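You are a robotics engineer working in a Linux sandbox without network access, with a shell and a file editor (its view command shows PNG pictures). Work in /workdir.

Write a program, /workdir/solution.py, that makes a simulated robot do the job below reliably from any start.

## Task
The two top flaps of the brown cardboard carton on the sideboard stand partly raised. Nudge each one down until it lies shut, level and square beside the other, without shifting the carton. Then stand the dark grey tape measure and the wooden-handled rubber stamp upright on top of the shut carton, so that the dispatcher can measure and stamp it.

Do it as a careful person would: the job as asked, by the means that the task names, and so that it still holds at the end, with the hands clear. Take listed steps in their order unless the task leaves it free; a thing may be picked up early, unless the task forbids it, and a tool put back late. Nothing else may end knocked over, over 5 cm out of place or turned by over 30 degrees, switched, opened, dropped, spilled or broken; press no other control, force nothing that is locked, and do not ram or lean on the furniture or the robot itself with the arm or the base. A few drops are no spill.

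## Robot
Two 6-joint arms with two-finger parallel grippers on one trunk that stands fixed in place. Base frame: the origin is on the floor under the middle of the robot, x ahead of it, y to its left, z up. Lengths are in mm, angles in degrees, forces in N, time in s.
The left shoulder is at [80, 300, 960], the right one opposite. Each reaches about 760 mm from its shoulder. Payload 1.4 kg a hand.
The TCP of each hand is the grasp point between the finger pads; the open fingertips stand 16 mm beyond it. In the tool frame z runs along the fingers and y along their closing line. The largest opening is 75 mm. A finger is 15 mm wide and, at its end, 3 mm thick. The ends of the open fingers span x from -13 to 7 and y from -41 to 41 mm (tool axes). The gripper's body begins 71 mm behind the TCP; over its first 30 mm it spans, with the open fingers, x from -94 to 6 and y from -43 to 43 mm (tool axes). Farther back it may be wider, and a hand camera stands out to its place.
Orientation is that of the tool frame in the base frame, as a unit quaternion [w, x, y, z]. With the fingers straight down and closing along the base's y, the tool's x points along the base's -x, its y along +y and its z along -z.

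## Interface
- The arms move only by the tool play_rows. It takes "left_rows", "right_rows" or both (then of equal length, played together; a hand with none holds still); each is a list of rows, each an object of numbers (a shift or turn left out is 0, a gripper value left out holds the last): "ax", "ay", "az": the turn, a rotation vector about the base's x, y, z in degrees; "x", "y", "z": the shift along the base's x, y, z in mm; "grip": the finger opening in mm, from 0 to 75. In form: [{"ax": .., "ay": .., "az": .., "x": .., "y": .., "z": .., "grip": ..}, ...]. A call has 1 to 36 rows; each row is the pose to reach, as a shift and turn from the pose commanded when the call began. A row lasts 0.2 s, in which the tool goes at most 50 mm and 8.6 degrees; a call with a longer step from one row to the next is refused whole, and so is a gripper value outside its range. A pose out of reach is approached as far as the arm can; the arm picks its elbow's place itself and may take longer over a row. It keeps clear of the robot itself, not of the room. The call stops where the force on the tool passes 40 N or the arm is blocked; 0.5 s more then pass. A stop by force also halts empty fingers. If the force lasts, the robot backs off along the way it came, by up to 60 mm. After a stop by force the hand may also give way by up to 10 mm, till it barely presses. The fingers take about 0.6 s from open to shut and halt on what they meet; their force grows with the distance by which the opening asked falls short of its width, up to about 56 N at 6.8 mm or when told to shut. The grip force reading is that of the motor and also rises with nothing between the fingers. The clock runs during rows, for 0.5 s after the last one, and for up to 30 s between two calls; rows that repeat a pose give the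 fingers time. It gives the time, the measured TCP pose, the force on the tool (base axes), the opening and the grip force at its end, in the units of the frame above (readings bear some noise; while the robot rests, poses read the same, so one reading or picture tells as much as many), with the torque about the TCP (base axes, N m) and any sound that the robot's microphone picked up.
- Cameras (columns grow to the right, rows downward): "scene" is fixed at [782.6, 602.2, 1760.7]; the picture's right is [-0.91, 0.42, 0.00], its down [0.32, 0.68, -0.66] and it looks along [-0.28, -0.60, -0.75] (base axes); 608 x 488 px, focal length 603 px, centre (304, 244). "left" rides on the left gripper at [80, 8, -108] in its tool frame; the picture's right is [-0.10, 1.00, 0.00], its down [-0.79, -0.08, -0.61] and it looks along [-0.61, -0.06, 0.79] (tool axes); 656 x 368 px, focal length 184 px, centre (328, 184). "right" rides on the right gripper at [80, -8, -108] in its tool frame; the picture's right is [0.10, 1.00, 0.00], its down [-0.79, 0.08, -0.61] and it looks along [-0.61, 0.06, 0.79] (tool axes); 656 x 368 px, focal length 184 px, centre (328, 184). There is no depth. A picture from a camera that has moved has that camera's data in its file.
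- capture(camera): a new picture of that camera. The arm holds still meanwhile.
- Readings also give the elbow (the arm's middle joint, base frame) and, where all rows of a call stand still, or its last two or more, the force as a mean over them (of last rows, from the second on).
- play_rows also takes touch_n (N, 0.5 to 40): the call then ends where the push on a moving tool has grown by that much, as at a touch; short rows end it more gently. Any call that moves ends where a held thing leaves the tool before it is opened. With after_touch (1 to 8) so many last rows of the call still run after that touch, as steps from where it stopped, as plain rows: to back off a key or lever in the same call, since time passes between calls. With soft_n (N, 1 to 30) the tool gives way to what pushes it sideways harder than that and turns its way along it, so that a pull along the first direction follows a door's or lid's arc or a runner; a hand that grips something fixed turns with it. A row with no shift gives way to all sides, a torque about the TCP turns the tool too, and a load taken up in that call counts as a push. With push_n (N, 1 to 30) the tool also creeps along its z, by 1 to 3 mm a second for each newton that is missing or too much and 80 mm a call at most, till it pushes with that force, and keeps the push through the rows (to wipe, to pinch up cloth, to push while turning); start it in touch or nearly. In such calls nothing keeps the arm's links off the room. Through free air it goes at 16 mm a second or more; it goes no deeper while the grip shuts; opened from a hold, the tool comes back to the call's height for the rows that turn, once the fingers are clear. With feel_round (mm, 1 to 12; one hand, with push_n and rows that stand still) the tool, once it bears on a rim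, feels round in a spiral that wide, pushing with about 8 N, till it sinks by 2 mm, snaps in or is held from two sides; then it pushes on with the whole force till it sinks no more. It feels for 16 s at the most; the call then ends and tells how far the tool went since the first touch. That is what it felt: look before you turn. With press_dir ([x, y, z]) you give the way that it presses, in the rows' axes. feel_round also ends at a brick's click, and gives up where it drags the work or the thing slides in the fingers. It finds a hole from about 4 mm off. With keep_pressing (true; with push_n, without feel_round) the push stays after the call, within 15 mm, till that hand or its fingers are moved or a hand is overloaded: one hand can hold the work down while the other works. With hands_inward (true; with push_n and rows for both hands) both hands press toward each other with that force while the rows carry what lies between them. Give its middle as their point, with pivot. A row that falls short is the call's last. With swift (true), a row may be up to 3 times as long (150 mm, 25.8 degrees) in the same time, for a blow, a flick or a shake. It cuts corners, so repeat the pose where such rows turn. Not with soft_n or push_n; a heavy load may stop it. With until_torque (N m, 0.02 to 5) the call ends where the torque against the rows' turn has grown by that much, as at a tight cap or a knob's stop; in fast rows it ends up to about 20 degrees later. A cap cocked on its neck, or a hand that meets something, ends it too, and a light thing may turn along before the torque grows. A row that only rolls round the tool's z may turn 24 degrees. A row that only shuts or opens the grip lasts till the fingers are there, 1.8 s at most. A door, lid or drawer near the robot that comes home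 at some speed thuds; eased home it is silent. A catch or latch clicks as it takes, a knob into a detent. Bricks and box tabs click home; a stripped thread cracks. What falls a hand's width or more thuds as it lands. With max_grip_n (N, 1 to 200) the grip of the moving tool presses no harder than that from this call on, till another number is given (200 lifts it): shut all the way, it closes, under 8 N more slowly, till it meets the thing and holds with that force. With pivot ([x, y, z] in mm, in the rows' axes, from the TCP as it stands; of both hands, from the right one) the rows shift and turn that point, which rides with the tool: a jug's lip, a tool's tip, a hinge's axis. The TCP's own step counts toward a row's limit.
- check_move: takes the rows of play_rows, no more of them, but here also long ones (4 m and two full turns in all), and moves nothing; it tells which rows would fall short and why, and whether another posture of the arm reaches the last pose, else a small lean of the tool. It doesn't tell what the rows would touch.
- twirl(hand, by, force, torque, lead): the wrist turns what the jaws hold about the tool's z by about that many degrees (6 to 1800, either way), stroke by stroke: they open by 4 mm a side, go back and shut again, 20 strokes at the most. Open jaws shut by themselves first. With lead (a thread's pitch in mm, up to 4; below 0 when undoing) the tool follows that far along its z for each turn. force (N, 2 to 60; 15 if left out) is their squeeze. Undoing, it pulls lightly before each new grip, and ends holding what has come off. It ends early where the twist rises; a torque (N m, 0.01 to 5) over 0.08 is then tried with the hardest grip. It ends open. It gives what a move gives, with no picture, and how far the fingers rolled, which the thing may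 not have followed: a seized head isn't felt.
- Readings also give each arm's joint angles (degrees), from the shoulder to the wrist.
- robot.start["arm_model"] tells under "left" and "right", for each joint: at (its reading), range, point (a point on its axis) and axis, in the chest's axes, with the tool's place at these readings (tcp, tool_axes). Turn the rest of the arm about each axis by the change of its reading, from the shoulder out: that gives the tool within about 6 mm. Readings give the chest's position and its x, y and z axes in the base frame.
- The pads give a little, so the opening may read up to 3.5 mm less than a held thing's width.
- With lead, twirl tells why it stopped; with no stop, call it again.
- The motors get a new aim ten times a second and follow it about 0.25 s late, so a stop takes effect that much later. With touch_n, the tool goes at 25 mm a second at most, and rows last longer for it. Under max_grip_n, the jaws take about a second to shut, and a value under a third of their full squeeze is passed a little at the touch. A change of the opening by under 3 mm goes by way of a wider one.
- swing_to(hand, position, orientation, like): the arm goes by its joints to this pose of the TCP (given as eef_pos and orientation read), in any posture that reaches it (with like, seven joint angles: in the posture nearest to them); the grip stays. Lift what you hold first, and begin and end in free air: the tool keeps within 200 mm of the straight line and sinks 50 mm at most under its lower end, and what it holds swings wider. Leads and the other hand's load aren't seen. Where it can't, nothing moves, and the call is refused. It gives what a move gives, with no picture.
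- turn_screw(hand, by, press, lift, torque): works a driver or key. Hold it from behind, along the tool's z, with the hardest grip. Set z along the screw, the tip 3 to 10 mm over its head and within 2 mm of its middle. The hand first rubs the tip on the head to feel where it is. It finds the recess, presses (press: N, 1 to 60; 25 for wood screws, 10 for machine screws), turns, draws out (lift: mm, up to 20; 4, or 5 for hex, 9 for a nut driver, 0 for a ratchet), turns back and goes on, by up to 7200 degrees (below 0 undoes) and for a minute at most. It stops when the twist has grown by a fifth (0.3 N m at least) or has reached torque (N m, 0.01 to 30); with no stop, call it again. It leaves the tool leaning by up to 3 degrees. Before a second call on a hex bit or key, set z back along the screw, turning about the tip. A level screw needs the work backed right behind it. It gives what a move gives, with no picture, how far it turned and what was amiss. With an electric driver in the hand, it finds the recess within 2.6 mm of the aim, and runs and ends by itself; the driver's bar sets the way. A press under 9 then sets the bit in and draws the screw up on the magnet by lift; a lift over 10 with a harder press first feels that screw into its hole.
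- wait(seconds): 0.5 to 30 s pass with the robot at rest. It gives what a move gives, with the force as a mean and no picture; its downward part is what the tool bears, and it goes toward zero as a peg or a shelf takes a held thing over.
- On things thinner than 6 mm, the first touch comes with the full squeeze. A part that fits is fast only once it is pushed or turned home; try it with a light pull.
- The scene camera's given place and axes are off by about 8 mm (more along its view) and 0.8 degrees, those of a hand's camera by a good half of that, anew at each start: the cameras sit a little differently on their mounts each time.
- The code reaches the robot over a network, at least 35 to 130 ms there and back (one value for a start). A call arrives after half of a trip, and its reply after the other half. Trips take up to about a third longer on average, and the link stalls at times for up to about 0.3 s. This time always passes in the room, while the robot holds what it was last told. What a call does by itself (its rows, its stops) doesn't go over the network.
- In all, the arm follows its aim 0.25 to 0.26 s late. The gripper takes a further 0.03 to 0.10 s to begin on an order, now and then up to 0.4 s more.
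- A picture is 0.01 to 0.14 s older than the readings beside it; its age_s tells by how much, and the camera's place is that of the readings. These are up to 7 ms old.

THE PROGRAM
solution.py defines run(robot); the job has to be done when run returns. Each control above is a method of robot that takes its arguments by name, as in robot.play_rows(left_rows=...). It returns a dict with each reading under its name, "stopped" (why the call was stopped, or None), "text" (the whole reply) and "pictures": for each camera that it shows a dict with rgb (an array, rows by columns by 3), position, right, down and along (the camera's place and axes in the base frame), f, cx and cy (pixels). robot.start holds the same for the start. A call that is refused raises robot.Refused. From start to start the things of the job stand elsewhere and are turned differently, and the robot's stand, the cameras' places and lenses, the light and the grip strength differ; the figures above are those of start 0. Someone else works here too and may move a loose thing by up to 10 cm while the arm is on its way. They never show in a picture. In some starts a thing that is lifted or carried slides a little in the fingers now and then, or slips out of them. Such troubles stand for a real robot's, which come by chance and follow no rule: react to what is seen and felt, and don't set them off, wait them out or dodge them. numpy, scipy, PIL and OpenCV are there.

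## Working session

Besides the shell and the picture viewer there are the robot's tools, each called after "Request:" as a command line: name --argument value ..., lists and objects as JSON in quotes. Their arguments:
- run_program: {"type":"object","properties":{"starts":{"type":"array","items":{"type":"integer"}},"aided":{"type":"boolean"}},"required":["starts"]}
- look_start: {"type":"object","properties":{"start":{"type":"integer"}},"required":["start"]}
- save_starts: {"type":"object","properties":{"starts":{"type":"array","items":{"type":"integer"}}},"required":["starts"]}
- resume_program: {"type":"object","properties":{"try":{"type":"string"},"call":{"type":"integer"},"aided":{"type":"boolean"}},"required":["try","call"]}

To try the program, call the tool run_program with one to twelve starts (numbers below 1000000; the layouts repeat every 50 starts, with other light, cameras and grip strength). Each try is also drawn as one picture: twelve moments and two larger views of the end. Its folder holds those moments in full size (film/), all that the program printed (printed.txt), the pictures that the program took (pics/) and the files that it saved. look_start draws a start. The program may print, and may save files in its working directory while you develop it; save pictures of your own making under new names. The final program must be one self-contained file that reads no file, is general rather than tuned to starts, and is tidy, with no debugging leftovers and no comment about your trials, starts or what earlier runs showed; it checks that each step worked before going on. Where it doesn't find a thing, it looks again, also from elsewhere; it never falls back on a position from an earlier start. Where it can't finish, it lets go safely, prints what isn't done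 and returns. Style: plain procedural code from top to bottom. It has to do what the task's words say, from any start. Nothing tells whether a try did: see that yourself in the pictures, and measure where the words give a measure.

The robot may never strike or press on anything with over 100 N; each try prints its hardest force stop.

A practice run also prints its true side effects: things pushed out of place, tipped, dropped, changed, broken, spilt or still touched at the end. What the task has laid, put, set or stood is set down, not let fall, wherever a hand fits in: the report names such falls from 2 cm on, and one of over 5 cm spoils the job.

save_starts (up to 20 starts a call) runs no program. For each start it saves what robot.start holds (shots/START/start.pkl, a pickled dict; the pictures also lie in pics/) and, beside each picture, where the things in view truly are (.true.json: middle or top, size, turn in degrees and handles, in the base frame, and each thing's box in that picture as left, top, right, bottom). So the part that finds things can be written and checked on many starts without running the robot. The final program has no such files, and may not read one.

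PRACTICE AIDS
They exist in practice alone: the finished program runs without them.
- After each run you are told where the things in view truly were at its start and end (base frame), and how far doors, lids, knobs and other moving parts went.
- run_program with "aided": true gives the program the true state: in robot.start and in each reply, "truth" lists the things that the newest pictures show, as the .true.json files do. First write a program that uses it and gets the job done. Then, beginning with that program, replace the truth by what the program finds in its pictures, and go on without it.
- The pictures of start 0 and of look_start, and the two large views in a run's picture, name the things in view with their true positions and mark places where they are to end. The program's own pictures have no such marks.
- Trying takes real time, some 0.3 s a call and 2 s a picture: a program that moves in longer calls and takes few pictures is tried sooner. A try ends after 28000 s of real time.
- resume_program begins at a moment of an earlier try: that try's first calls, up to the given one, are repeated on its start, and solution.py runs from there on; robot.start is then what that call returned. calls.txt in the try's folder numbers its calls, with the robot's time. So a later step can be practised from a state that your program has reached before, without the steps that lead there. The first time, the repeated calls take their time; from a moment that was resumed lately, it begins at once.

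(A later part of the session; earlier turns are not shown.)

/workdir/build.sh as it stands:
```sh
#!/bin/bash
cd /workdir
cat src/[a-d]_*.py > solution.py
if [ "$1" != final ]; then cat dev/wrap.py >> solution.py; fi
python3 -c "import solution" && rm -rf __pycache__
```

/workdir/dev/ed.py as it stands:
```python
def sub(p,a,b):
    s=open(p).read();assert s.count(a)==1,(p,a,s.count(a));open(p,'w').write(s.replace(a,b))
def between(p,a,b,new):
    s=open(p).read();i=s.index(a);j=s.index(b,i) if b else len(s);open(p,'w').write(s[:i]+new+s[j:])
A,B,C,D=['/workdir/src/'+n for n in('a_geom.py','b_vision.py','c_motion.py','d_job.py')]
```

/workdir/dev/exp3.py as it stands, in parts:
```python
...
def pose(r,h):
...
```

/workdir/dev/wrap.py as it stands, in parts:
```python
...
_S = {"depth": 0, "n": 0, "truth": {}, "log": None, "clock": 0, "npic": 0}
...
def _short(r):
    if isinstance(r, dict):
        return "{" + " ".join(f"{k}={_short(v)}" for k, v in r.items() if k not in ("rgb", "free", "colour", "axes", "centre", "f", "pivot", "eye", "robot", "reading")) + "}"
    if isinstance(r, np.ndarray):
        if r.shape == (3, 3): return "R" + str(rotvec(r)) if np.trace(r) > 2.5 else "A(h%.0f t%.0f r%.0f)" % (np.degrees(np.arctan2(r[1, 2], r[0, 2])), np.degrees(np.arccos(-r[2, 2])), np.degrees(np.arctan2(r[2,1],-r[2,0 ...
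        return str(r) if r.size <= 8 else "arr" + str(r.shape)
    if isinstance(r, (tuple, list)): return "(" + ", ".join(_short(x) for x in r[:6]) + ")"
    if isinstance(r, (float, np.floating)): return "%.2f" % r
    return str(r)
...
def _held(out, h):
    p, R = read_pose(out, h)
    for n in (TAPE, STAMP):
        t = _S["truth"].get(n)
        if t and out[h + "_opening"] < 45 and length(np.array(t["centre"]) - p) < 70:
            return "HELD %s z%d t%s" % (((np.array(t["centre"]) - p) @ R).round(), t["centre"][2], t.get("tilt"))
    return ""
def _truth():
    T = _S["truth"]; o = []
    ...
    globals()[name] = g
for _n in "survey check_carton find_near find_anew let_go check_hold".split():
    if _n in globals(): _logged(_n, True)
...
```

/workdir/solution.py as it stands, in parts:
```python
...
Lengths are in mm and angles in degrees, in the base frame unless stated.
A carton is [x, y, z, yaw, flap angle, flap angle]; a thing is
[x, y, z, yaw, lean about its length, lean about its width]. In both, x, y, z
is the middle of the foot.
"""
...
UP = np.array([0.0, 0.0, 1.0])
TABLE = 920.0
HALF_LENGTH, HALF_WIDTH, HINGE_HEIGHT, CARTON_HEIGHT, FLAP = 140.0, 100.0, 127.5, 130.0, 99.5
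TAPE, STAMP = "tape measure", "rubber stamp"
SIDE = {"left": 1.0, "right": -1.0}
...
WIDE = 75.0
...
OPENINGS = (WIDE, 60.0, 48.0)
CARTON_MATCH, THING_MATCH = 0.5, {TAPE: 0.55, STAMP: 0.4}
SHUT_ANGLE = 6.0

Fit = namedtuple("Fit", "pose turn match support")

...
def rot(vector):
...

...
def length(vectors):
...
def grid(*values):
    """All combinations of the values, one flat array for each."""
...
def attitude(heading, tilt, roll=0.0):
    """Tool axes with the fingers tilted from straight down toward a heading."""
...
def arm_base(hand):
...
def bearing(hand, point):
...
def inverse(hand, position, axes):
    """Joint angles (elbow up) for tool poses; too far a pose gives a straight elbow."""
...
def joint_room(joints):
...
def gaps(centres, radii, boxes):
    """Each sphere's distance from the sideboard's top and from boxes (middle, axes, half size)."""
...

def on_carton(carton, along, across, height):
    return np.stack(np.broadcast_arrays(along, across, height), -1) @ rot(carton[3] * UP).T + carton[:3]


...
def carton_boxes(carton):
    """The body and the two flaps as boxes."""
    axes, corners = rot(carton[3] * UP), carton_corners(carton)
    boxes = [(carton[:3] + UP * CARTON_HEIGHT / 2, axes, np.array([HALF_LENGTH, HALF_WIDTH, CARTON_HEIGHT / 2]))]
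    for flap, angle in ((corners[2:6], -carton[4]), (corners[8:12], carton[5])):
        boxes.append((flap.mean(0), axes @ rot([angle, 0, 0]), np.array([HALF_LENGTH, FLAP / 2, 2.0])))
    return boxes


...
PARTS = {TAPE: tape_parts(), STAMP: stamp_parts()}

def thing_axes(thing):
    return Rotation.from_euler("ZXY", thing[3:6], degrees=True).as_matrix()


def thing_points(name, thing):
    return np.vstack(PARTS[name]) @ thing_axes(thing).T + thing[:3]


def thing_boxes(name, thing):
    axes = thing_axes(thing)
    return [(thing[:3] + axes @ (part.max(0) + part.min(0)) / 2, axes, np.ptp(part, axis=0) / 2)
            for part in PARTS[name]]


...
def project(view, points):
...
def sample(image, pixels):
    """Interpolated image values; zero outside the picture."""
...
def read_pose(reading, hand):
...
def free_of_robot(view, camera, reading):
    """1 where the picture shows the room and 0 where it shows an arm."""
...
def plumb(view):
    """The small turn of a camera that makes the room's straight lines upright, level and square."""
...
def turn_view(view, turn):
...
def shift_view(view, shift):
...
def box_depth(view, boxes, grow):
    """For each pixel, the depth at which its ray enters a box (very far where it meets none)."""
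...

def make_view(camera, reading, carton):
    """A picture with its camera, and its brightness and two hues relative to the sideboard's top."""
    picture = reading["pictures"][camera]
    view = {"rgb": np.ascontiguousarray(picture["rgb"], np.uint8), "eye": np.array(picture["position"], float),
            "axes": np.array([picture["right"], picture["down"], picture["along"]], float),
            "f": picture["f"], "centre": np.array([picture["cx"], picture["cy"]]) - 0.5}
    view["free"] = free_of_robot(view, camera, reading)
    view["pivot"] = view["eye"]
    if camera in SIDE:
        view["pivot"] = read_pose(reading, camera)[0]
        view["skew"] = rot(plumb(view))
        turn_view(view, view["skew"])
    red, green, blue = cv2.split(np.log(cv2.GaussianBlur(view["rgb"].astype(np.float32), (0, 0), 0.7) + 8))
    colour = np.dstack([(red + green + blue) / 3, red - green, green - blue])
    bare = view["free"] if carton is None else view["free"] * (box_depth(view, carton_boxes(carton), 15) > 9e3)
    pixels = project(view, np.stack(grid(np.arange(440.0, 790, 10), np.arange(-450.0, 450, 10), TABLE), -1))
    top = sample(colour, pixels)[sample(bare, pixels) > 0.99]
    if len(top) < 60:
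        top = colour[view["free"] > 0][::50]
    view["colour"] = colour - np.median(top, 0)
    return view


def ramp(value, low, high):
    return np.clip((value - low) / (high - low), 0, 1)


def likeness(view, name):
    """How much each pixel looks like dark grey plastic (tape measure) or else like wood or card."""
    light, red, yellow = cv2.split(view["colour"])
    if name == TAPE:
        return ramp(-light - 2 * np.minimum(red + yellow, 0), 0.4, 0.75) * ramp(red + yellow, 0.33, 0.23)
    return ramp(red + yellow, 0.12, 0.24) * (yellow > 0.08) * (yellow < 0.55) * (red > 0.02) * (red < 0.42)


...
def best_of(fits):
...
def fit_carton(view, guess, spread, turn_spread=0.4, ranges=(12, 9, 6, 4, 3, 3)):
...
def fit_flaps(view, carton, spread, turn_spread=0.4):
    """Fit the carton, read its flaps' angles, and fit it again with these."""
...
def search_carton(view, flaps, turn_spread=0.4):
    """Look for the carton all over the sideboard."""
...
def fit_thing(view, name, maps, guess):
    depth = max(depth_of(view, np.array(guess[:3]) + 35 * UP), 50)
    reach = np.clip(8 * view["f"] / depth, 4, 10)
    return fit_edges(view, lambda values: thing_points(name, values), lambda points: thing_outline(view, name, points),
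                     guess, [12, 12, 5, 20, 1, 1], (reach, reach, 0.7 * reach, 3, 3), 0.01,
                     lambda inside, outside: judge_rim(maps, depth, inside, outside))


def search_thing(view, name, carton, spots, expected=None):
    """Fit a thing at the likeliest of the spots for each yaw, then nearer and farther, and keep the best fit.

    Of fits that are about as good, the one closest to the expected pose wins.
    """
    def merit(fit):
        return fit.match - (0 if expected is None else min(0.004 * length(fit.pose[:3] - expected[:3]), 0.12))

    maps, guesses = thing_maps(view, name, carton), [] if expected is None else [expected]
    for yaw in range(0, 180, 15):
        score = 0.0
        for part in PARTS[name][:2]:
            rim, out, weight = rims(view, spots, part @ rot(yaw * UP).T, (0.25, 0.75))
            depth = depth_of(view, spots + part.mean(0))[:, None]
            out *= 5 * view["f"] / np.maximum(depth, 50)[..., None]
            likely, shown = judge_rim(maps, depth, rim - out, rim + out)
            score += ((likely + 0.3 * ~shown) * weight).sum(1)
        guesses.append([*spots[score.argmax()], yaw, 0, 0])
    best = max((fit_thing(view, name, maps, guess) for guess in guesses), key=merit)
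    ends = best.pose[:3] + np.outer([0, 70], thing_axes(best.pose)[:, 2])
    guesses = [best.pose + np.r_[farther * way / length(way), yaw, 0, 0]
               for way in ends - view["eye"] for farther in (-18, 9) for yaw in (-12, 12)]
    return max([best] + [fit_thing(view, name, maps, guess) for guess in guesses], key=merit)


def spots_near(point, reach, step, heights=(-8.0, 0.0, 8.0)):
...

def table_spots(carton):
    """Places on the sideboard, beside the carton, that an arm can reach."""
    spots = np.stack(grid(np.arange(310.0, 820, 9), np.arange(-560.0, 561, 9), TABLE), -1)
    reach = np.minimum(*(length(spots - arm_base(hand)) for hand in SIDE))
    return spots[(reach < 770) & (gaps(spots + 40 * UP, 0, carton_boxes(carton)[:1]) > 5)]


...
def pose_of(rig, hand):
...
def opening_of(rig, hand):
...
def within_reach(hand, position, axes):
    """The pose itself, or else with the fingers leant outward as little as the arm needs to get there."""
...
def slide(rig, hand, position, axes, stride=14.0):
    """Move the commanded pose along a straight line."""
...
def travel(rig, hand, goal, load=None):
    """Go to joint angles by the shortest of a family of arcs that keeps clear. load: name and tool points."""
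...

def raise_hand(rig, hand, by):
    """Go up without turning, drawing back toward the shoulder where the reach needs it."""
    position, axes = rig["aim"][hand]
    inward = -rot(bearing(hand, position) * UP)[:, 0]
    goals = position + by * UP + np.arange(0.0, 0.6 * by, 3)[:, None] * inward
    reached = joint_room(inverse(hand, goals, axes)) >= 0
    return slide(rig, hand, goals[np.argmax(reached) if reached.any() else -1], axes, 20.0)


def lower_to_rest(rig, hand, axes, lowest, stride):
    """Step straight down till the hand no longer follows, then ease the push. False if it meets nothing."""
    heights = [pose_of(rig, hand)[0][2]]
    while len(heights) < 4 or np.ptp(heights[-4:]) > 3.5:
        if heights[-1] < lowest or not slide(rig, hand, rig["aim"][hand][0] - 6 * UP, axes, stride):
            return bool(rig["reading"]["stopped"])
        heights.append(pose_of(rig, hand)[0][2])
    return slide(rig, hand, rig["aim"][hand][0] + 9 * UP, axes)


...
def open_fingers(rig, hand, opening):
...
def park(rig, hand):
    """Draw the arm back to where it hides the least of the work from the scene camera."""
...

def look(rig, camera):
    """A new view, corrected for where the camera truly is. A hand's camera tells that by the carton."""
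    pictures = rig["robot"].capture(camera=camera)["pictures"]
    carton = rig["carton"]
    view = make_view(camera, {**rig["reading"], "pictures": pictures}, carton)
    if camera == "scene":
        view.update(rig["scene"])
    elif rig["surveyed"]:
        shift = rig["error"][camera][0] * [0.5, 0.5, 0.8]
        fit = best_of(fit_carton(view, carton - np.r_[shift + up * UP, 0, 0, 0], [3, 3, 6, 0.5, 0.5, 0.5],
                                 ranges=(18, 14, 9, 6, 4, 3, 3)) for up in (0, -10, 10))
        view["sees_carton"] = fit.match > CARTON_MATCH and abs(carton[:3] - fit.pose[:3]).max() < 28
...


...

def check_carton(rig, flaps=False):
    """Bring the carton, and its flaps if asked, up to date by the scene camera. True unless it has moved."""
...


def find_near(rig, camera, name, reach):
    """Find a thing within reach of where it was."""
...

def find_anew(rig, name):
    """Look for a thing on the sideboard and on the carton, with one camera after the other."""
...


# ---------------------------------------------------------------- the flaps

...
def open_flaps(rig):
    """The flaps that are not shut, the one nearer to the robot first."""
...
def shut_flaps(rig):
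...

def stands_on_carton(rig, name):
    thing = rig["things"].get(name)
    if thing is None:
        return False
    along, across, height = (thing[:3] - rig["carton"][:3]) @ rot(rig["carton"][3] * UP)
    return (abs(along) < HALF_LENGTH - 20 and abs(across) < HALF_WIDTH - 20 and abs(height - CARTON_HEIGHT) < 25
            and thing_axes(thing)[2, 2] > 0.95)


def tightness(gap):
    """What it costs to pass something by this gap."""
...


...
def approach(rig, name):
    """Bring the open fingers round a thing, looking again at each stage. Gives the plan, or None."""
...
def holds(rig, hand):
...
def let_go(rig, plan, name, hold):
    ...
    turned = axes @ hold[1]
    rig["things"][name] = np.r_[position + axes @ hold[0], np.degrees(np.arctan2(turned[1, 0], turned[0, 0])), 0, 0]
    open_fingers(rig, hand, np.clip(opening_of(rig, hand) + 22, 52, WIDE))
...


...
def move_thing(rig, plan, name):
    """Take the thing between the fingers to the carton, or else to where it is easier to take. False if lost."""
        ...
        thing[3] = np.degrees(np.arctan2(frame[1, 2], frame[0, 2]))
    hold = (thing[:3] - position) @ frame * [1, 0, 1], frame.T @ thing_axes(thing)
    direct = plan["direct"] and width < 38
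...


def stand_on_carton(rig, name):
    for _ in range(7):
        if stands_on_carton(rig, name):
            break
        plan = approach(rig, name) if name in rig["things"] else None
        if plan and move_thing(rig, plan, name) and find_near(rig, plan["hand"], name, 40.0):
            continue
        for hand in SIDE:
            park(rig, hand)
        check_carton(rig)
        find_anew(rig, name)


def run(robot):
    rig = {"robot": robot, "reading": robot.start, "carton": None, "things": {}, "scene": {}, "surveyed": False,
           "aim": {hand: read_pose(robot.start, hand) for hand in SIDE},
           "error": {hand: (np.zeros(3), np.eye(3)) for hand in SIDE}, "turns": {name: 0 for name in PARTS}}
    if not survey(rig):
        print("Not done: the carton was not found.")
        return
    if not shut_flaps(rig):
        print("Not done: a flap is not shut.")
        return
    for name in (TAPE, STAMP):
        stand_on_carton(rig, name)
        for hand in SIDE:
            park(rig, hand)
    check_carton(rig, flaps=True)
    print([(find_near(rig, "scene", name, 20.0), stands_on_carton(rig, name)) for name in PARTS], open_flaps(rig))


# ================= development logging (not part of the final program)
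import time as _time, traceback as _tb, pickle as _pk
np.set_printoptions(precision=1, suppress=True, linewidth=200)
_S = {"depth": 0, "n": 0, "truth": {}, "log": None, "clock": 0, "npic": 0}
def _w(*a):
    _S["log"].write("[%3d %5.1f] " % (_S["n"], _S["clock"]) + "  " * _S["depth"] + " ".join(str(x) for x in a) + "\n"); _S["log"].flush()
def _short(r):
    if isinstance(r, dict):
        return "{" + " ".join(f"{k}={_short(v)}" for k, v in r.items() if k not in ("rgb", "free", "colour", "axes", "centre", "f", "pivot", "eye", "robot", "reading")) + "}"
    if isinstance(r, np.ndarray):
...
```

```bash
cd /workdir/dev && cat > e.py <<'EOF'
from ed import *
# things without lean
sub(A,'''A carton is [x, y, z, yaw, flap angle, flap angle]; a thing is
[x, y, z, yaw, lean about its length, lean about its width]. In both, x, y, z
is the middle of the foot.''','''A carton is [x, y, z, yaw, flap angle, flap angle] and a standing thing is
[x, y, z, yaw]. In both, x, y, z is the middle of the foot.''')
between(A,'def thing_axes(','def thing_points(','')
sub(A,"@ thing_axes(thing).T","@ axes_of(thing).T")
sub(A,"axes = thing_axes(thing)","axes = axes_of(thing)")
sub(A,'''def on_carton(''','''def axes_of(body):
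    return rot(body[3] * UP)


def on_carton(''')
sub(A,"@ rot(carton[3] * UP).T + carton[:3]","@ axes_of(carton).T + carton[:3]")
sub(A,"axes, corners = rot(carton[3] * UP),","axes, corners = axes_of(carton),")
sub(B,"[12, 12, 5, 20, 1, 1]","[12, 12, 5, 20]")
sub(B,"yaw, 0, 0])\n    best","yaw])\n    best")
sub(B,"np.outer([0, 70], thing_axes(best.pose)[:, 2])","np.outer([0, 70], UP)")
sub(B,"length(way), yaw, 0, 0]","length(way), yaw]")
sub(D,"turned[0, 0])), 0, 0]","turned[0, 0]))]")
sub(D,"frame.T @ thing_axes(thing)","frame.T @ axes_of(thing)")
between(D,'def stands_on_carton(','def tightness(','''def stands_on_carton(rig, name):
    if name not in rig["things"]:
        return False
    along, across, height = (rig["things"][name][:3] - rig["carton"][:3]) @ axes_of(rig["carton"])
    return abs(along) < HALF_LENGTH - 8 and abs(across) < HALF_WIDTH - 8 and abs(height - CARTON_HEIGHT) < 30


''')
# colour reference
between(B,'def make_view(','def ramp(','''def make_view(camera, reading):
    """A picture with its camera, as brightness and two hues. A hand's camera is set right by the room's lines."""
    picture = reading["pictures"][camera]
    view = {"rgb": np.ascontiguousarray(picture["rgb"], np.uint8), "eye": np.array(picture["position"], float),
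            "axes": np.array([picture["right"], picture["down"], picture["along"]], float),
            "f": picture["f"], "centre": np.array([picture["cx"], picture["cy"]]) - 0.5}
    view["free"] = free_of_robot(view, camera, reading)
    view["pivot"] = view["eye"]
    if camera in SIDE:
        view["pivot"] = read_pose(reading, camera)[0]
        view["skew"] = rot(plumb(view))
        turn_view(view, view["skew"])
    red, green, blue = cv2.split(np.log(cv2.GaussianBlur(view["rgb"].astype(np.float32), (0, 0), 0.7) + 8))
    view["colour"] = np.dstack([(red + green + blue) / 3, red - green, green - blue])
    return view


def ground_colour(view, carton):
    """The colour of the sideboard's top as this camera gives it."""
    bare = view["free"] if carton is None else view["free"] * (box_depth(view, carton_boxes(carton), 15) > 9e3)
    pixels = project(view, np.stack(grid(np.arange(440.0, 790, 10), np.arange(-450.0, 450, 10), TABLE), -1))
    top = sample(view["colour"], pixels)[sample(bare, pixels) > 0.99]
    return np.median(top if len(top) > 60 else view["colour"][view["free"] > 0], 0)


''')
sub(B,'''or else like wood or card."""
    light, red, yellow = cv2.split(view["colour"])''','''or else like wood or card."""
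    light, red, yellow = cv2.split(view["colour"] - view["ground"])''')
between(B,'def table_spots(',None,'''def standing_spots(carton):
    """Places that an arm can reach on the sideboard beside the carton and, once it is shut, on the carton."""
    spots = np.stack(grid(np.arange(310.0, 820, 9), np.arange(-560.0, 561, 9), TABLE), -1)
    gap = gaps(spots + 60 * UP, 0, carton_boxes(carton)[:1])
    on_top = (gap < -5) & (max(carton[4:]) < SHUT_ANGLE)
    spots[on_top, 2] += CARTON_HEIGHT
    reach = np.minimum(*(length(spots - arm_base(hand)) for hand in SIDE))
    return spots[(reach < 770) & (on_top | (gap > 5))]
''')
between(D,'def look(','def check_carton(','''def take_view(rig, camera):
    view = make_view(camera, {**rig["reading"], "pictures": rig["robot"].capture(camera=camera)["pictures"]})
    view.update(rig["cameras"][camera])
    return view


def locate_hand(rig, hand, view):
    """Tell by the carton where the hand and its camera truly are, and correct the view for that."""
    carton, shift = rig["carton"], rig["error"][hand][0] * [0.5, 0.5, 0.8]
    fit = best_of(fit_carton(view, carton - np.r_[shift + up * UP, 0, 0, 0], [3, 3, 6, 0.5, 0.5, 0.5],
                             ranges=(18, 14, 9, 6, 4, 3, 3)) for up in (0, -10, 10))
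    view["sees_carton"] = fit.match > CARTON_MATCH and abs(carton[:3] - fit.pose[:3]).max() < 30
    shift = carton[:3] - fit.pose[:3] if view["sees_carton"] else shift
    rig["error"][hand] = shift, view["skew"]
    shift_view(view, shift)


def look(rig, camera):
    view = take_view(rig, camera)
    if camera in SIDE:
        locate_hand(rig, camera, view)
    return view


def go_to_lookout(rig, hand, heading):
    """Hold a hand where its camera looks over the sideboard, turned inward by the heading."""
    position = arm_base(hand) + rot(SIDE[hand] * 5 * UP) @ [245.0, 0.0, 165.0]
    travel(rig, hand, inverse(hand, *within_reach(hand, position, attitude(-SIDE[hand] * heading, 33.0))))


def survey(rig, heading):
    """Find the carton and the two things with all three cameras, and set the scene camera right by the carton."""
    scene = make_view("scene", rig["robot"].start)
    scene["ground"] = ground_colour(scene, None)
    seen = search_carton(scene, [30.0, 30.0])
    if seen.match > CARTON_MATCH:
        rig["carton"] = np.r_[seen.pose[:2], TABLE, seen.pose[3:]]
    poses, views = [], []
    for hand in SIDE:
        go_to_lookout(rig, hand, heading)
        view = take_view(rig, hand)
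        view["ground"] = rig["cameras"][hand]["ground"] = ground_colour(view, rig["carton"])
        views.append(view)
        if rig["carton"] is None:
            fit = search_carton(view, [30.0, 30.0])
        else:
            fit = fit_carton(view, rig["carton"], [12, 12, 5, 0.7, 2, 2], ranges=(14, 12, 9, 6, 4, 3, 3))
        if fit.match > CARTON_MATCH:
            poses.append(fit.pose)
            rig["carton"] = np.r_[np.mean(poses, 0)[:2], TABLE, fit.pose[3:]]
    if rig["carton"] is None:
        return False
    seen = best_of([seen, fit_flaps(scene, rig["carton"], [30, 30, 6, 3])])
    if seen.match > CARTON_MATCH:
        rig["carton"][3:] = seen.pose[3:]
        turn_view(scene, rot(seen.turn))
        shift_view(scene, rig["carton"][:3] - seen.pose[:3])
    rig["cameras"]["scene"] = {key: scene[key] for key in ("eye", "pivot", "axes", "ground")}
    for hand, view in zip(SIDE, views):
        locate_hand(rig, hand, view)
    for name in PARTS:
        find_in(rig, views + [scene], name)
    return True


''')
between(D,'def find_anew(','# ---------------------------------------------------------------- the flaps','''def find_in(rig, views, name):
    """Search each view all over and round the thing's last place. Keep what the other views bear out best."""
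    carton, before = rig["carton"], rig["things"].get(name)
    regions = [standing_spots(carton)]
    if before is not None:
        regions.append(regions[0][np.argsort(length(regions[0][:, :2] - before[:2]))[:600]])
    finds = []
    for view in views:
        for spots in regions:
            fit = search_thing(view, name, carton, spots)
            if fit.match > THING_MATCH[name]:
                second = max(search_thing(other, name, carton, spots_near(fit.pose, 24, 6), fit.pose).match
                             for other in views if other is not view)
                far = before is not None and length(fit.pose[:2] - before[:2]) > 130
                finds.append((fit.match + second - 0.15 * far, fit.pose))
    if finds:
        rig["things"][name] = max(finds, key=lambda find: find[0])[1]
    return bool(finds)


def find_anew(rig, name):
    """Draw both arms back and look for a thing with all cameras, from one lookout after another."""
    for heading in LOOKOUTS:
        for hand in SIDE:
            go_to_lookout(rig, hand, heading)
        check_carton(rig)
        if find_in(rig, [look(rig, camera) for camera in rig["cameras"]], name):
            return True
    return False


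''')
between(D,'def stand_on_carton(',None,'''def stand_on_carton(rig, name):
    """True once the thing has been seen standing on the carton."""
    seen = name in rig["things"] or find_anew(rig, name)
    for _ in range(7):
        if not seen or stands_on_carton(rig, name):
            break
        plan = approach(rig, name)
        seen = plan and move_thing(rig, plan, name) and find_near(rig, plan["hand"], name, 40.0)
        seen = seen or find_anew(rig, name)
    return seen and stands_on_carton(rig, name)


def still_on_carton(rig, name):
    return (stands_on_carton(rig, name) and (find_near(rig, "scene", name, 20.0) or find_anew(rig, name))
            and stands_on_carton(rig, name))


# ---------------------------------------------------------------- the job

def do_job(rig):
    """Gives a list of what is not done."""
    for hand in SIDE:
        raise_hand(rig, hand, TABLE + 100)
    if not any(survey(rig, heading) for heading in LOOKOUTS):
        return ["the carton was not found"]
    if not shut_flaps(rig):
        return ["a flap is not shut, so nothing was stood on the carton"]
    missing = [TAPE, STAMP]
    for _ in range(2):
        placed = [name for name in PARTS if name not in missing or stand_on_carton(rig, name)]
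        for hand in SIDE:
            park(rig, hand)
        check_carton(rig, flaps=True)
        missing = [name for name in PARTS if not (name in placed and still_on_carton(rig, name))]
        if not missing:
            break
    return ["a flap is not shut"] * bool(open_flaps(rig)) + [f"the {name} is not seen standing on the carton"
                                                             for name in missing]


def stand_clear(rig, hand):
    """Set down whatever the hand still holds and draw the arm back."""
    if holds(rig, hand) and opening_of(rig, hand) < min(OPENINGS) - 4:
        lower_to_rest(rig, hand, rig["aim"][hand][1], TABLE + 20, 3.0)
        open_fingers(rig, hand, WIDE)
        raise_hand(rig, hand, pose_of(rig, hand)[0][2] + 80)
    park(rig, hand)


def run(robot):
    rig = {"robot": robot, "reading": robot.start, "carton": None, "things": {}, "turns": {name: 0 for name in PARTS},
           "cameras": {camera: {} for camera in (*SIDE, "scene")},
           "aim": {hand: read_pose(robot.start, hand) for hand in SIDE},
           "error": {hand: (np.zeros(3), np.eye(3)) for hand in SIDE}}
    try:
        not_done = do_job(rig)
    except robot.Refused as refusal:
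        not_done = [f"the job was broken off, as the robot refused a move ({refusal})"]
    for hand in SIDE:
        try:
            stand_clear(rig, hand)
        except robot.Refused:
            not_done.append(f"the {hand} hand could not be drawn back")
    for what in not_done:
        print(f"Not done: {what}.")
''')
between(C,'def raise_hand(','def lower_to_rest(','''def raise_hand(rig, hand, height):
    """Go up to that height without turning, drawing back toward the shoulder where the reach needs it."""
    position, axes = rig["aim"][hand]
    rise, inward = height - position[2], -rot(bearing(hand, position) * UP)[:, 0]
    if rise > 0:
        goals = position + rise * UP + np.arange(0.0, 0.6 * rise, 3)[:, None] * inward
        reached = joint_room(inverse(hand, goals, axes)) >= 0
        slide(rig, hand, goals[np.argmax(reached) if reached.any() else -1], axes, 20.0)


''')
sub(A,"SHUT_ANGLE = 6.0\n","SHUT_ANGLE = 6.0\nLOOKOUTS = (10.0, 40.0, -20.0)\n")
sub('wrap.py','''    return ""
''','''    return str([_S["truth"][n].get("now") for n in _S["truth"] if "flap" in n] or "") if _S.get("rig") and _S["rig"]["carton"] is not None and _S["rig"]["carton"][4:].max() > 6 else ""
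''')
sub('wrap.py',"find_anew let_go","find_in find_anew let_go")
sub('wrap.py',"return \"(\" + \", \".join(_short(x) for x in r[:6])","return \"(\" + \", \".join(_short(x) for x in r[:6])")
sub('wrap.py','"rgb", "free",','"rgb", "ground", "free",')
EOF
python3 e.py; cd ..; ./build.sh; python3 -m pyflakes solution.py 2>&1 | head; grep -n "surveyed\|thing_axes\|table_spots\|lookout(" src/*
```

```text
python3.13: No module named pyflakes
src/d_job.py:27:def go_to_lookout(rig, hand, heading):
src/d_job.py:42:        go_to_lookout(rig, hand, heading)
src/d_job.py:121:            go_to_lookout(rig, hand, heading)
```

```bash
cd /workdir/dev && cat > e.py <<'EOF'
from ed import *
sub(D,'''scene = make_view("scene", rig["robot"].start)''','''scene = take_view(rig, "scene")''')
sub('sum.py','''        elif t.startswith('search_thing =>'): out.append(re.search(r'(\\.\\d+), [-\\d.]+\\) cpu',t).group(1))''','''        elif t.startswith('find_in'): mute='=>' not in t; out.append('[' if mute else ']' if 'True' in t else '!]')
        elif t.startswith('search_thing =>'): out.append(re.search(r'(\\.\\d+), [-\\d.]+\\) cpu',t).group(1))''')
EOF
python3 e.py; cd ..; ./build.sh
```

```text
(no output)
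```

Request:
run_program --starts '[38,30,13,18,50,1003,20004,345607,777709,5011,98712,654333]' --aided true

```text
start 38: the program ran to its end; ended at 150 s after 89 calls; force stops 0; side effects: none; picture: runs/011_start38/film.png
truly, at the start (base frame, mm): untaped carton front flap middle [500.0, -120.0, 1076.0], turned to 34.8 degrees (shut 0.0, open 170.0); untaped carton back flap middle [482.0, -2.0, 1076.0], turned to 34.9 degrees (shut 0.0, open 170.0); tape measure middle [412.0, -240.0, 953.0], turned -145.0 degrees; untaped carton middle [491.0, -61.0, 983.0], turned 9.0 degrees; rubber stamp middle [647.0, 247.0, 959.0], turned -3.0 degrees; bolt box middle [532.0, -4.0, 954.0], turned 9.0 degrees; right case latch middle [487.0, 627.0, 934.0], turned to 100.0 degrees (shut 0.0, open 100.0)
truly, at the end (base frame, mm): untaped carton front flap middle [499.0, -111.0, 1048.0], turned to -0.0 degrees (shut 0.0, open 170.0); untaped carton back flap middle [483.0, -11.0, 1048.0], turned to -0.0 degrees (shut 0.0, open 170.0); tape measure middle [554.0, -84.0, 1083.0], turned -156.0 degrees; untaped carton middle [491.0, -61.0, 983.0], turned 9.0 degrees; rubber stamp middle [422.0, -72.0, 1089.0], turned -43.0 degrees
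truly, parts that move: untaped carton front flap turns from 0 (shut) to 170 (open) degrees: 34.8 at the start, -0 to 34.8 on the way, -0 at the end; untaped carton back flap turns from 0 (shut) to 170 (open) degrees: 34.9 at the start, -0 to 34.9 on the way, -0 at the end; right case latch turns from 0 (shut) to 100 (open) degrees: 100 at the start, 100 to 100 on the way, 100 at the end
clock 149 calls 89

start 30: the program ran to its end; ended at 158 s after 91 calls; force stops 0; side effects: none; picture: runs/011_start30/film.png
truly, at the start (base frame, mm): untaped carton front flap middle [640.0, -35.0, 1076.0], turned to 34.8 degrees (shut 0.0, open 170.0); untaped carton back flap middle [656.0, 83.0, 1076.0], turned to 34.9 degrees (shut 0.0, open 170.0); tape measure middle [531.0, -267.0, 953.0], turned 55.0 degrees; untaped carton middle [648.0, 24.0, 983.0], turned -8.0 degrees; rubber stamp middle [560.0, 287.0, 959.0], turned 41.0 degrees; right case latch middle [587.0, 527.0, 934.0], turned to 100.0 degrees (shut 0.0, open 100.0); fourth sideboard door middle [471.0, 230.0, 477.0], turned to 0.0 degrees (shut 0.0, open 100.0)
truly, at the end (base frame, mm): untaped carton front flap middle [641.0, -26.0, 1048.0], turned to -0.0 degrees (shut 0.0, open 170.0); untaped carton back flap middle [655.0, 74.0, 1048.0], turned to -0.0 degrees (shut 0.0, open 170.0); tape measure middle [590.0, -21.0, 1083.0], turned 30.0 degrees; untaped carton middle [648.0, 24.0, 983.0], turned -8.0 degrees; rubber stamp middle [582.0, 70.0, 1089.0], turned 23.0 degrees; right case latch middle [587.0, 527.0, 934.0], turned to 100.0 degrees (shut 0.0, open 100.0)
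truly, parts that move: untaped carton front flap turns from 0 (shut) to 170 (open) degrees: 34.8 at the start, -0 to 34.8 on the way, -0 at the end; untaped carton back flap turns from 0 (shut) to 170 (open) degrees: 34.9 at the start, -0 to 34.9 on the way, -0 at the end; right case latch turns from 0 (shut) to 100 (open) degrees: 100 at the start, 100 to 100 on the way, 100 at the end; fourth sideboard door turns from 0 (shut) to 100 (open) degrees: 0 at the start, 0 to 0 on the way, 0 at the end; left case latch turns from 0 (shut) to 100 (open) degrees: 100 at the start, 100 to 100 on the way, 100 at the end
clock 158 calls 91

start 13: the program ran to its end; ended at 156 s after 94 calls; force stops 0; side effects: none; picture: runs/011_start13/film.png
truly, at the start (base frame, mm): untaped carton front flap middle [569.0, -26.0, 1076.0], turned to 34.8 degrees (shut 0.0, open 170.0); untaped carton back flap middle [575.0, -144.0, 1076.0], turned to 34.9 degrees (shut 0.0, open 170.0); tape measure middle [609.0, -263.0, 953.0], turned 43.0 degrees; untaped carton middle [572.0, -85.0, 983.0], turned -177.0 degrees; rubber stamp middle [568.0, 241.0, 959.0], turned -39.0 degrees; right case latch middle [437.0, 577.0, 934.0], turned to 100.0 degrees (shut 0.0, open 100.0); hex socket middle [620.0, 560.0, 936.0], turned -90.0 degrees
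truly, at the end (base frame, mm): untaped carton front flap middle [569.0, -35.0, 1048.0], turned to -0.0 degrees (shut 0.0, open 170.0); untaped carton back flap middle [575.0, -135.0, 1048.0], turned to -0.0 degrees (shut 0.0, open 170.0); tape measure middle [582.0, -114.0, 1083.0], turned 21.0 degrees; untaped carton middle [572.0, -85.0, 983.0], turned -177.0 degrees; rubber stamp middle [500.0, -55.0, 1089.0], turned -70.0 degrees; right case latch middle [437.0, 577.0, 934.0], turned to 100.0 degrees (shut 0.0, open 100.0); hex socket middle [620.0, 560.0, 936.0], turned -90.0 degrees
truly, parts that move: untaped carton front flap turns from 0 (shut) to 170 (open) degrees: 34.8 at the start, -0 to 34.8 on the way, -0 at the end; untaped carton back flap turns from 0 (shut) to 170 (open) degrees: 34.9 at the start, -0 to 34.9 on the way, -0 at the end; right case latch turns from 0 (shut) to 100 (open) degrees: 100 at the start, 100 to 100 on the way, 100 at the end
clock 156 calls 94

start 18: the program ran to its end; ended at 169 s after 111 calls; force stops 0; side effects: none; picture: runs/011_start18/film.png
truly, at the start (base frame, mm): untaped carton front flap middle [643.0, -55.0, 1076.0], turned to 34.8 degrees (shut 0.0, open 170.0); untaped carton back flap middle [737.0, 17.0, 1076.0], turned to 34.9 degrees (shut 0.0, open 170.0); tape measure middle [611.0, -308.0, 953.0], turned -138.0 degrees; untaped carton middle [690.0, -19.0, 983.0], turned -53.0 degrees; rubber stamp middle [608.0, 241.0, 959.0], turned -44.0 degrees; right case latch middle [587.0, 627.0, 934.0], turned to 100.0 degrees (shut 0.0, open 100.0); fourth sideboard door middle [471.0, 330.0, 477.0], turned to 0.0 degrees (shut 0.0, open 100.0)
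truly, at the end (base frame, mm): untaped carton front flap middle [650.0, -50.0, 1048.0], turned to -0.0 degrees (shut 0.0, open 170.0); untaped carton back flap middle [730.0, 12.0, 1048.0], turned to -0.0 degrees (shut 0.0, open 170.0); tape measure middle [670.0, -70.0, 1083.0], turned -158.0 degrees; untaped carton middle [690.0, -19.0, 983.0], turned -53.0 degrees; rubber stamp middle [618.0, 30.0, 1089.0], turned -65.0 degrees
truly, parts that move: untaped carton front flap turns from 0 (shut) to 170 (open) degrees: 34.8 at the start, -0 to 34.8 on the way, -0 at the end; untaped carton back flap turns from 0 (shut) to 170 (open) degrees: 34.9 at the start, -0 to 34.9 on the way, -0 at the end; right case latch turns from 0 (shut) to 100 (open) degrees: 100 at the start, 100 to 100 on the way, 100 at the end; fourth sideboard door turns from 0 (shut) to 100 (open) degrees: 0 at the start, 0 to 0 on the way, 0 at the end
clock 169 calls 111

start 50: the program ran to its end; ended at 160 s after 93 calls; force stops 0; side effects: none; picture: runs/011_start50/film.png
truly, at the start (base frame, mm): untaped carton front flap middle [537.0, 101.0, 1076.0], turned to 34.8 degrees (shut 0.0, open 170.0); untaped carton back flap middle [653.0, 77.0, 1076.0], turned to 34.9 degrees (shut 0.0, open 170.0); tape measure middle [502.0, -208.0, 953.0], turned 104.0 degrees; untaped carton middle [595.0, 89.0, 983.0], turned -101.0 degrees; rubber stamp middle [528.0, 357.0, 959.0], turned 177.0 degrees; right case latch middle [437.0, 577.0, 934.0], turned to 100.0 degrees (shut 0.0, open 100.0); pin box middle [658.0, 148.0, 954.0], turned -101.0 degrees
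truly, at the end (base frame, mm): untaped carton front flap middle [546.0, 99.0, 1048.0], turned to -0.0 degrees (shut 0.0, open 170.0); untaped carton back flap middle [645.0, 79.0, 1048.0], turned to -0.0 degrees (shut 0.0, open 170.0); tape measure middle [547.0, 27.0, 1083.0], turned -147.0 degrees; untaped carton middle [595.0, 89.0, 983.0], turned -101.0 degrees; rubber stamp middle [577.0, 141.0, 1089.0], turned 152.0 degrees; right case latch middle [437.0, 577.0, 934.0], turned to 100.0 degrees (shut 0.0, open 100.0); hex socket middle [620.0, 560.0, 936.0], turned -90.0 degrees
truly, parts that move: untaped carton front flap turns from 0 (shut) to 170 (open) degrees: 34.8 at the start, -0 to 34.8 on the way, -0 at the end; untaped carton back flap turns from 0 (shut) to 170 (open) degrees: 34.9 at the start, -0 to 34.9 on the way, -0 at the end; right case latch turns from 0 (shut) to 100 (open) degrees: 100 at the start, 100 to 100 on the way, 100 at the end; left case latch turns from 0 (shut) to 100 (open) degrees: 100 at the start, 100 to 100 on the way, 100 at the end; tool case lid turns from 180 (shut) to 0 (open) degrees: -0 at the start, -0 to -0 on the way, -0 at the end
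clock 160 calls 93

start 1003: the program ran to its end; ended at 168 s after 109 calls; force stops 0; side effects: none; picture: runs/011_start1003/film.png
truly, at the start (base frame, mm): untaped carton front flap middle [528.0, 2.0, 1076.0], turned to 34.8 degrees (shut 0.0, open 170.0); untaped carton back flap middle [424.0, -54.0, 1076.0], turned to 34.9 degrees (shut 0.0, open 170.0); tape measure middle [685.0, -146.0, 953.0], turned 168.0 degrees; untaped carton middle [476.0, -26.0, 983.0], turned 118.0 degrees; rubber stamp middle [445.0, 265.0, 959.0], turned 146.0 degrees; bolt box middle [408.0, -6.0, 954.0], turned 118.0 degrees; right case latch middle [487.0, 627.0, 934.0], turned to 100.0 degrees (shut 0.0, open 100.0); pin box middle [465.0, -111.0, 954.0], turned 118.0 degrees
truly, at the end (base frame, mm): untaped carton front flap middle [520.0, -2.0, 1048.0], turned to -0.0 degrees (shut 0.0, open 170.0); untaped carton back flap middle [432.0, -50.0, 1048.0], turned to -0.0 degrees (shut 0.0, open 170.0); tape measure middle [546.0, -64.0, 1083.0], turned -156.0 degrees; untaped carton middle [476.0, -26.0, 983.0], turned 118.0 degrees; rubber stamp middle [443.0, -2.0, 1089.0], turned 113.0 degrees; right case latch middle [487.0, 627.0, 934.0], turned to 100.0 degrees (shut 0.0, open 100.0)
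truly, parts that move: untaped carton front flap turns from 0 (shut) to 170 (open) degrees: 34.8 at the start, -0 to 34.8 on the way, -0 at the end; untaped carton back flap turns from 0 (shut) to 170 (open) degrees: 34.9 at the start, -0 to 34.9 on the way, -0 at the end; right case latch turns from 0 (shut) to 100 (open) degrees: 100 at the start, 100 to 100 on the way, 100 at the end
clock 167 calls 109

start 20004: the program ran to its end; ended at 156 s after 99 calls; force stops 0; side effects: none; picture: runs/011_start20004/film.png
truly, at the start (base frame, mm): untaped carton front flap middle [752.0, 41.0, 1076.0], turned to 34.8 degrees (shut 0.0, open 170.0); untaped carton back flap middle [634.0, 43.0, 1076.0], turned to 34.9 degrees (shut 0.0, open 170.0); tape measure middle [449.0, -148.0, 953.0], turned 136.0 degrees; untaped carton middle [693.0, 42.0, 983.0], turned 89.0 degrees; rubber stamp middle [582.0, 214.0, 959.0], turned 0.0 degrees; right case latch middle [487.0, 627.0, 934.0], turned to 100.0 degrees (shut 0.0, open 100.0); bolt box middle [644.0, 93.0, 954.0], turned 89.0 degrees
truly, at the end (base frame, mm): untaped carton front flap middle [744.0, 41.0, 1048.0], turned to -0.0 degrees (shut 0.0, open 170.0); untaped carton back flap middle [643.0, 43.0, 1048.0], turned to -0.0 degrees (shut 0.0, open 170.0); tape measure middle [653.0, 115.0, 1083.0], turned 161.0 degrees; untaped carton middle [694.0, 42.0, 983.0], turned 89.0 degrees; rubber stamp middle [637.0, 10.0, 1089.0], turned -18.0 degrees
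truly, parts that move: untaped carton front flap turns from 0 (shut) to 170 (open) degrees: 34.8 at the start, -0 to 34.8 on the way, -0 at the end; untaped carton back flap turns from 0 (shut) to 170 (open) degrees: 34.9 at the start, -0 to 34.9 on the way, -0 at the end; right case latch turns from 0 (shut) to 100 (open) degrees: 100 at the start, 100 to 100 on the way, 100 at the end
clock 156 calls 99

start 345607: the program ran to its end; ended at 170 s after 106 calls; force stops 0; side effects: none; picture: runs/011_start345607/film.png
truly, at the start (base frame, mm): untaped carton front flap middle [752.0, 54.0, 1076.0], turned to 34.8 degrees (shut 0.0, open 170.0); untaped carton back flap middle [636.0, 26.0, 1076.0], turned to 34.9 degrees (shut 0.0, open 170.0); tape measure middle [636.0, -192.0, 953.0], turned -75.0 degrees; untaped carton middle [694.0, 40.0, 983.0], turned 104.0 degrees; rubber stamp middle [493.0, 255.0, 959.0], turned 149.0 degrees; right case latch middle [537.0, 577.0, 934.0], turned to 100.0 degrees (shut 0.0, open 100.0); bolt box middle [633.0, 76.0, 954.0], turned 104.0 degrees; fourth sideboard door middle [421.0, 280.0, 477.0], turned to 0.0 degrees (shut 0.0, open 100.0); pin box middle [662.0, -40.0, 954.0], turned 104.0 degrees
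truly, at the end (base frame, mm): untaped carton front flap middle [743.0, 52.0, 1048.0], turned to -0.0 degrees (shut 0.0, open 170.0); untaped carton back flap middle [645.0, 28.0, 1048.0], turned to -0.0 degrees (shut 0.0, open 170.0); tape measure middle [655.0, -45.0, 1083.0], turned 22.0 degrees; untaped carton middle [694.0, 40.0, 983.0], turned 104.0 degrees; rubber stamp middle [639.0, 92.0, 1089.0], turned 134.0 degrees; right case latch middle [537.0, 577.0, 934.0], turned to 100.0 degrees (shut 0.0, open 100.0)
truly, parts that move: untaped carton front flap turns from 0 (shut) to 170 (open) degrees: 34.8 at the start, -0 to 34.8 on the way, -0 at the end; untaped carton back flap turns from 0 (shut) to 170 (open) degrees: 34.9 at the start, -0 to 34.9 on the way, -0 at the end; right case latch turns from 0 (shut) to 100 (open) degrees: 100 at the start, 100 to 100 on the way, 100 at the end; fourth sideboard door turns from 0 (shut) to 100 (open) degrees: 0 at the start, 0 to 0 on the way, 0 at the end
clock 170 calls 106

start 777709: the program ran to its end; ended at 161 s after 94 calls; force stops 0; side effects: none; picture: runs/011_start777709/film.png
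truly, at the start (base frame, mm): untaped carton front flap middle [507.0, 60.0, 1076.0], turned to 34.8 degrees (shut 0.0, open 170.0); untaped carton back flap middle [555.0, -48.0, 1076.0], turned to 34.9 degrees (shut 0.0, open 170.0); tape measure middle [494.0, -230.0, 953.0], turned -37.0 degrees; untaped carton middle [531.0, 6.0, 983.0], turned -156.0 degrees; rubber stamp middle [649.0, 248.0, 959.0], turned -126.0 degrees; right case latch middle [487.0, 627.0, 934.0], turned to 100.0 degrees (shut 0.0, open 100.0); pin box middle [615.0, -12.0, 954.0], turned -156.0 degrees
truly, at the end (base frame, mm): untaped carton front flap middle [511.0, 52.0, 1048.0], turned to -0.0 degrees (shut 0.0, open 170.0); untaped carton back flap middle [551.0, -40.0, 1048.0], turned to -0.0 degrees (shut 0.0, open 170.0); tape measure middle [523.0, -23.0, 1083.0], turned 31.0 degrees; untaped carton middle [531.0, 6.0, 983.0], turned -156.0 degrees; rubber stamp middle [594.0, 63.0, 1089.0], turned -144.0 degrees; right case latch middle [487.0, 627.0, 934.0], turned to 100.0 degrees (shut 0.0, open 100.0)
truly, parts that move: untaped carton front flap turns from 0 (shut) to 170 (open) degrees: 34.8 at the start, -0 to 34.8 on the way, -0 at the end; untaped carton back flap turns from 0 (shut) to 170 (open) degrees: 34.9 at the start, -0 to 34.9 on the way, -0 at the end; right case latch turns from 0 (shut) to 100 (open) degrees: 100 at the start, 100 to 100 on the way, 100 at the end
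clock 161 calls 94

start 5011: the program ran to its end; ended at 163 s after 100 calls; force stops 0; side effects: none; picture: runs/011_start5011/film.png
truly, at the start (base frame, mm): untaped carton front flap middle [495.0, 136.0, 1076.0], turned to 34.8 degrees (shut 0.0, open 170.0); untaped carton back flap middle [537.0, 24.0, 1076.0], turned to 34.9 degrees (shut 0.0, open 170.0); tape measure middle [554.0, -164.0, 953.0], turned 126.0 degrees; untaped carton middle [516.0, 80.0, 983.0], turned -159.0 degrees; rubber stamp middle [395.0, 290.0, 959.0], turned 6.0 degrees; right case latch middle [437.0, 527.0, 934.0], turned to 100.0 degrees (shut 0.0, open 100.0); pin box middle [599.0, 58.0, 954.0], turned -159.0 degrees; hex socket middle [620.0, 510.0, 936.0], turned -90.0 degrees; tool case middle [560.0, 615.0, 937.0], turned -90.0 degrees; hex socket middle [650.0, 540.0, 936.0], turned -90.0 degrees; left case latch middle [437.0, 703.0, 934.0], turned to 100.0 degrees (shut 0.0, open 100.0)
truly, at the end (base frame, mm): untaped carton front flap middle [498.0, 127.0, 1048.0], turned to -0.0 degrees (shut 0.0, open 170.0); untaped carton back flap middle [534.0, 33.0, 1048.0], turned to -0.0 degrees (shut 0.0, open 170.0); tape measure middle [509.0, 45.0, 1083.0], turned -142.0 degrees; untaped carton middle [516.0, 80.0, 983.0], turned -159.0 degrees; rubber stamp middle [571.0, 131.0, 1089.0], turned -10.0 degrees; right case latch middle [437.0, 527.0, 934.0], turned to 100.0 degrees (shut 0.0, open 100.0); hex socket middle [620.0, 510.0, 936.0], turned -90.0 degrees; hex socket middle [650.0, 540.0, 936.0], turned -90.0 degrees; tool case middle [560.0, 615.0, 937.0], turned -90.0 degrees
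truly, parts that move: untaped carton front flap turns from 0 (shut) to 170 (open) degrees: 34.8 at the start, -0 to 34.8 on the way, -0 at the end; untaped carton back flap turns from 0 (shut) to 170 (open) degrees: 34.9 at the start, -0 to 34.9 on the way, -0 at the end; right case latch turns from 0 (shut) to 100 (open) degrees: 100 at the start, 100 to 100 on the way, 100 at the end; left case latch turns from 0 (shut) to 100 (open) degrees: 100 at the start, 100 to 100 on the way, 100 at the end
clock 163 calls 100

start 98712: the program ran to its end; ended at 150 s after 92 calls; force stops 0; side effects: none; picture: runs/011_start98712/film.png
truly, at the start (base frame, mm): untaped carton front flap middle [537.0, 42.0, 1076.0], turned to 34.8 degrees (shut 0.0, open 170.0); untaped carton back flap middle [555.0, 160.0, 1076.0], turned to 34.9 degrees (shut 0.0, open 170.0); tape measure middle [584.0, -130.0, 953.0], turned -58.0 degrees; untaped carton middle [546.0, 101.0, 983.0], turned -8.0 degrees; rubber stamp middle [661.0, 279.0, 959.0], turned 15.0 degrees; bolt box middle [603.0, 143.0, 954.0], turned -8.0 degrees; right case latch middle [487.0, 627.0, 934.0], turned to 100.0 degrees (shut 0.0, open 100.0)
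truly, at the end (base frame, mm): untaped carton front flap middle [539.0, 51.0, 1048.0], turned to -0.0 degrees (shut 0.0, open 170.0); untaped carton back flap middle [553.0, 151.0, 1048.0], turned to -0.0 degrees (shut 0.0, open 170.0); tape measure middle [519.0, 69.0, 1083.0], turned 35.0 degrees; untaped carton middle [546.0, 101.0, 983.0], turned -8.0 degrees; rubber stamp middle [608.0, 135.0, 1089.0], turned -13.0 degrees; right case latch middle [487.0, 627.0, 934.0], turned to 100.0 degrees (shut 0.0, open 100.0)
truly, parts that move: untaped carton front flap turns from 0 (shut) to 170 (open) degrees: 34.8 at the start, -0 to 34.8 on the way, -0 at the end; untaped carton back flap turns from 0 (shut) to 170 (open) degrees: 34.9 at the start, -0 to 34.9 on the way, -0 at the end; right case latch turns from 0 (shut) to 100 (open) degrees: 100 at the start, 100 to 100 on the way, 100 at the end
clock 150 calls 92

start 654333: the program ran to its end; ended at 257 s after 145 calls; force stops 0; side effects: none; picture: runs/011_start654333/film.png
truly, at the start (base frame, mm): untaped carton front flap middle [750.0, -69.0, 1076.0], turned to 34.8 degrees (shut 0.0, open 170.0); untaped carton back flap middle [632.0, -63.0, 1076.0], turned to 34.9 degrees (shut 0.0, open 170.0); tape measure middle [464.0, -210.0, 953.0], turned -39.0 degrees; untaped carton middle [691.0, -66.0, 983.0], turned 87.0 degrees; rubber stamp middle [510.0, 302.0, 959.0], turned -63.0 degrees; right case latch middle [487.0, 527.0, 934.0], turned to 100.0 degrees (shut 0.0, open 100.0)
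truly, at the end (base frame, mm): untaped carton front flap middle [742.0, -68.0, 1048.0], turned to -0.0 degrees (shut 0.0, open 170.0); untaped carton back flap middle [641.0, -64.0, 1048.0], turned to -0.0 degrees (shut 0.0, open 170.0); tape measure middle [641.0, -128.0, 1083.0], turned 17.0 degrees; untaped carton middle [691.0, -66.0, 983.0], turned 87.0 degrees; rubber stamp middle [650.0, 19.0, 1089.0], turned -86.0 degrees; right case latch middle [487.0, 527.0, 934.0], turned to 100.0 degrees (shut 0.0, open 100.0); pin box middle [638.0, -133.0, 954.0], turned 87.0 degrees; hex socket middle [670.0, 510.0, 936.0], turned -90.0 degrees
truly, parts that move: untaped carton front flap turns from 0 (shut) to 170 (open) degrees: 34.8 at the start, -0 to 34.8 on the way, -0 at the end; untaped carton back flap turns from 0 (shut) to 170 (open) degrees: 34.9 at the start, -0 to 34.9 on the way, -0 at the end; right case latch turns from 0 (shut) to 100 (open) degrees: 100 at the start, 100 to 100 on the way, 100 at the end; left case latch turns from 0 (shut) to 100 (open) degrees: 100 at the start, 100 to 100 on the way, 100 at the end
Not done: the rubber stamp is not seen standing on the carton.
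clock 257 calls 145
```

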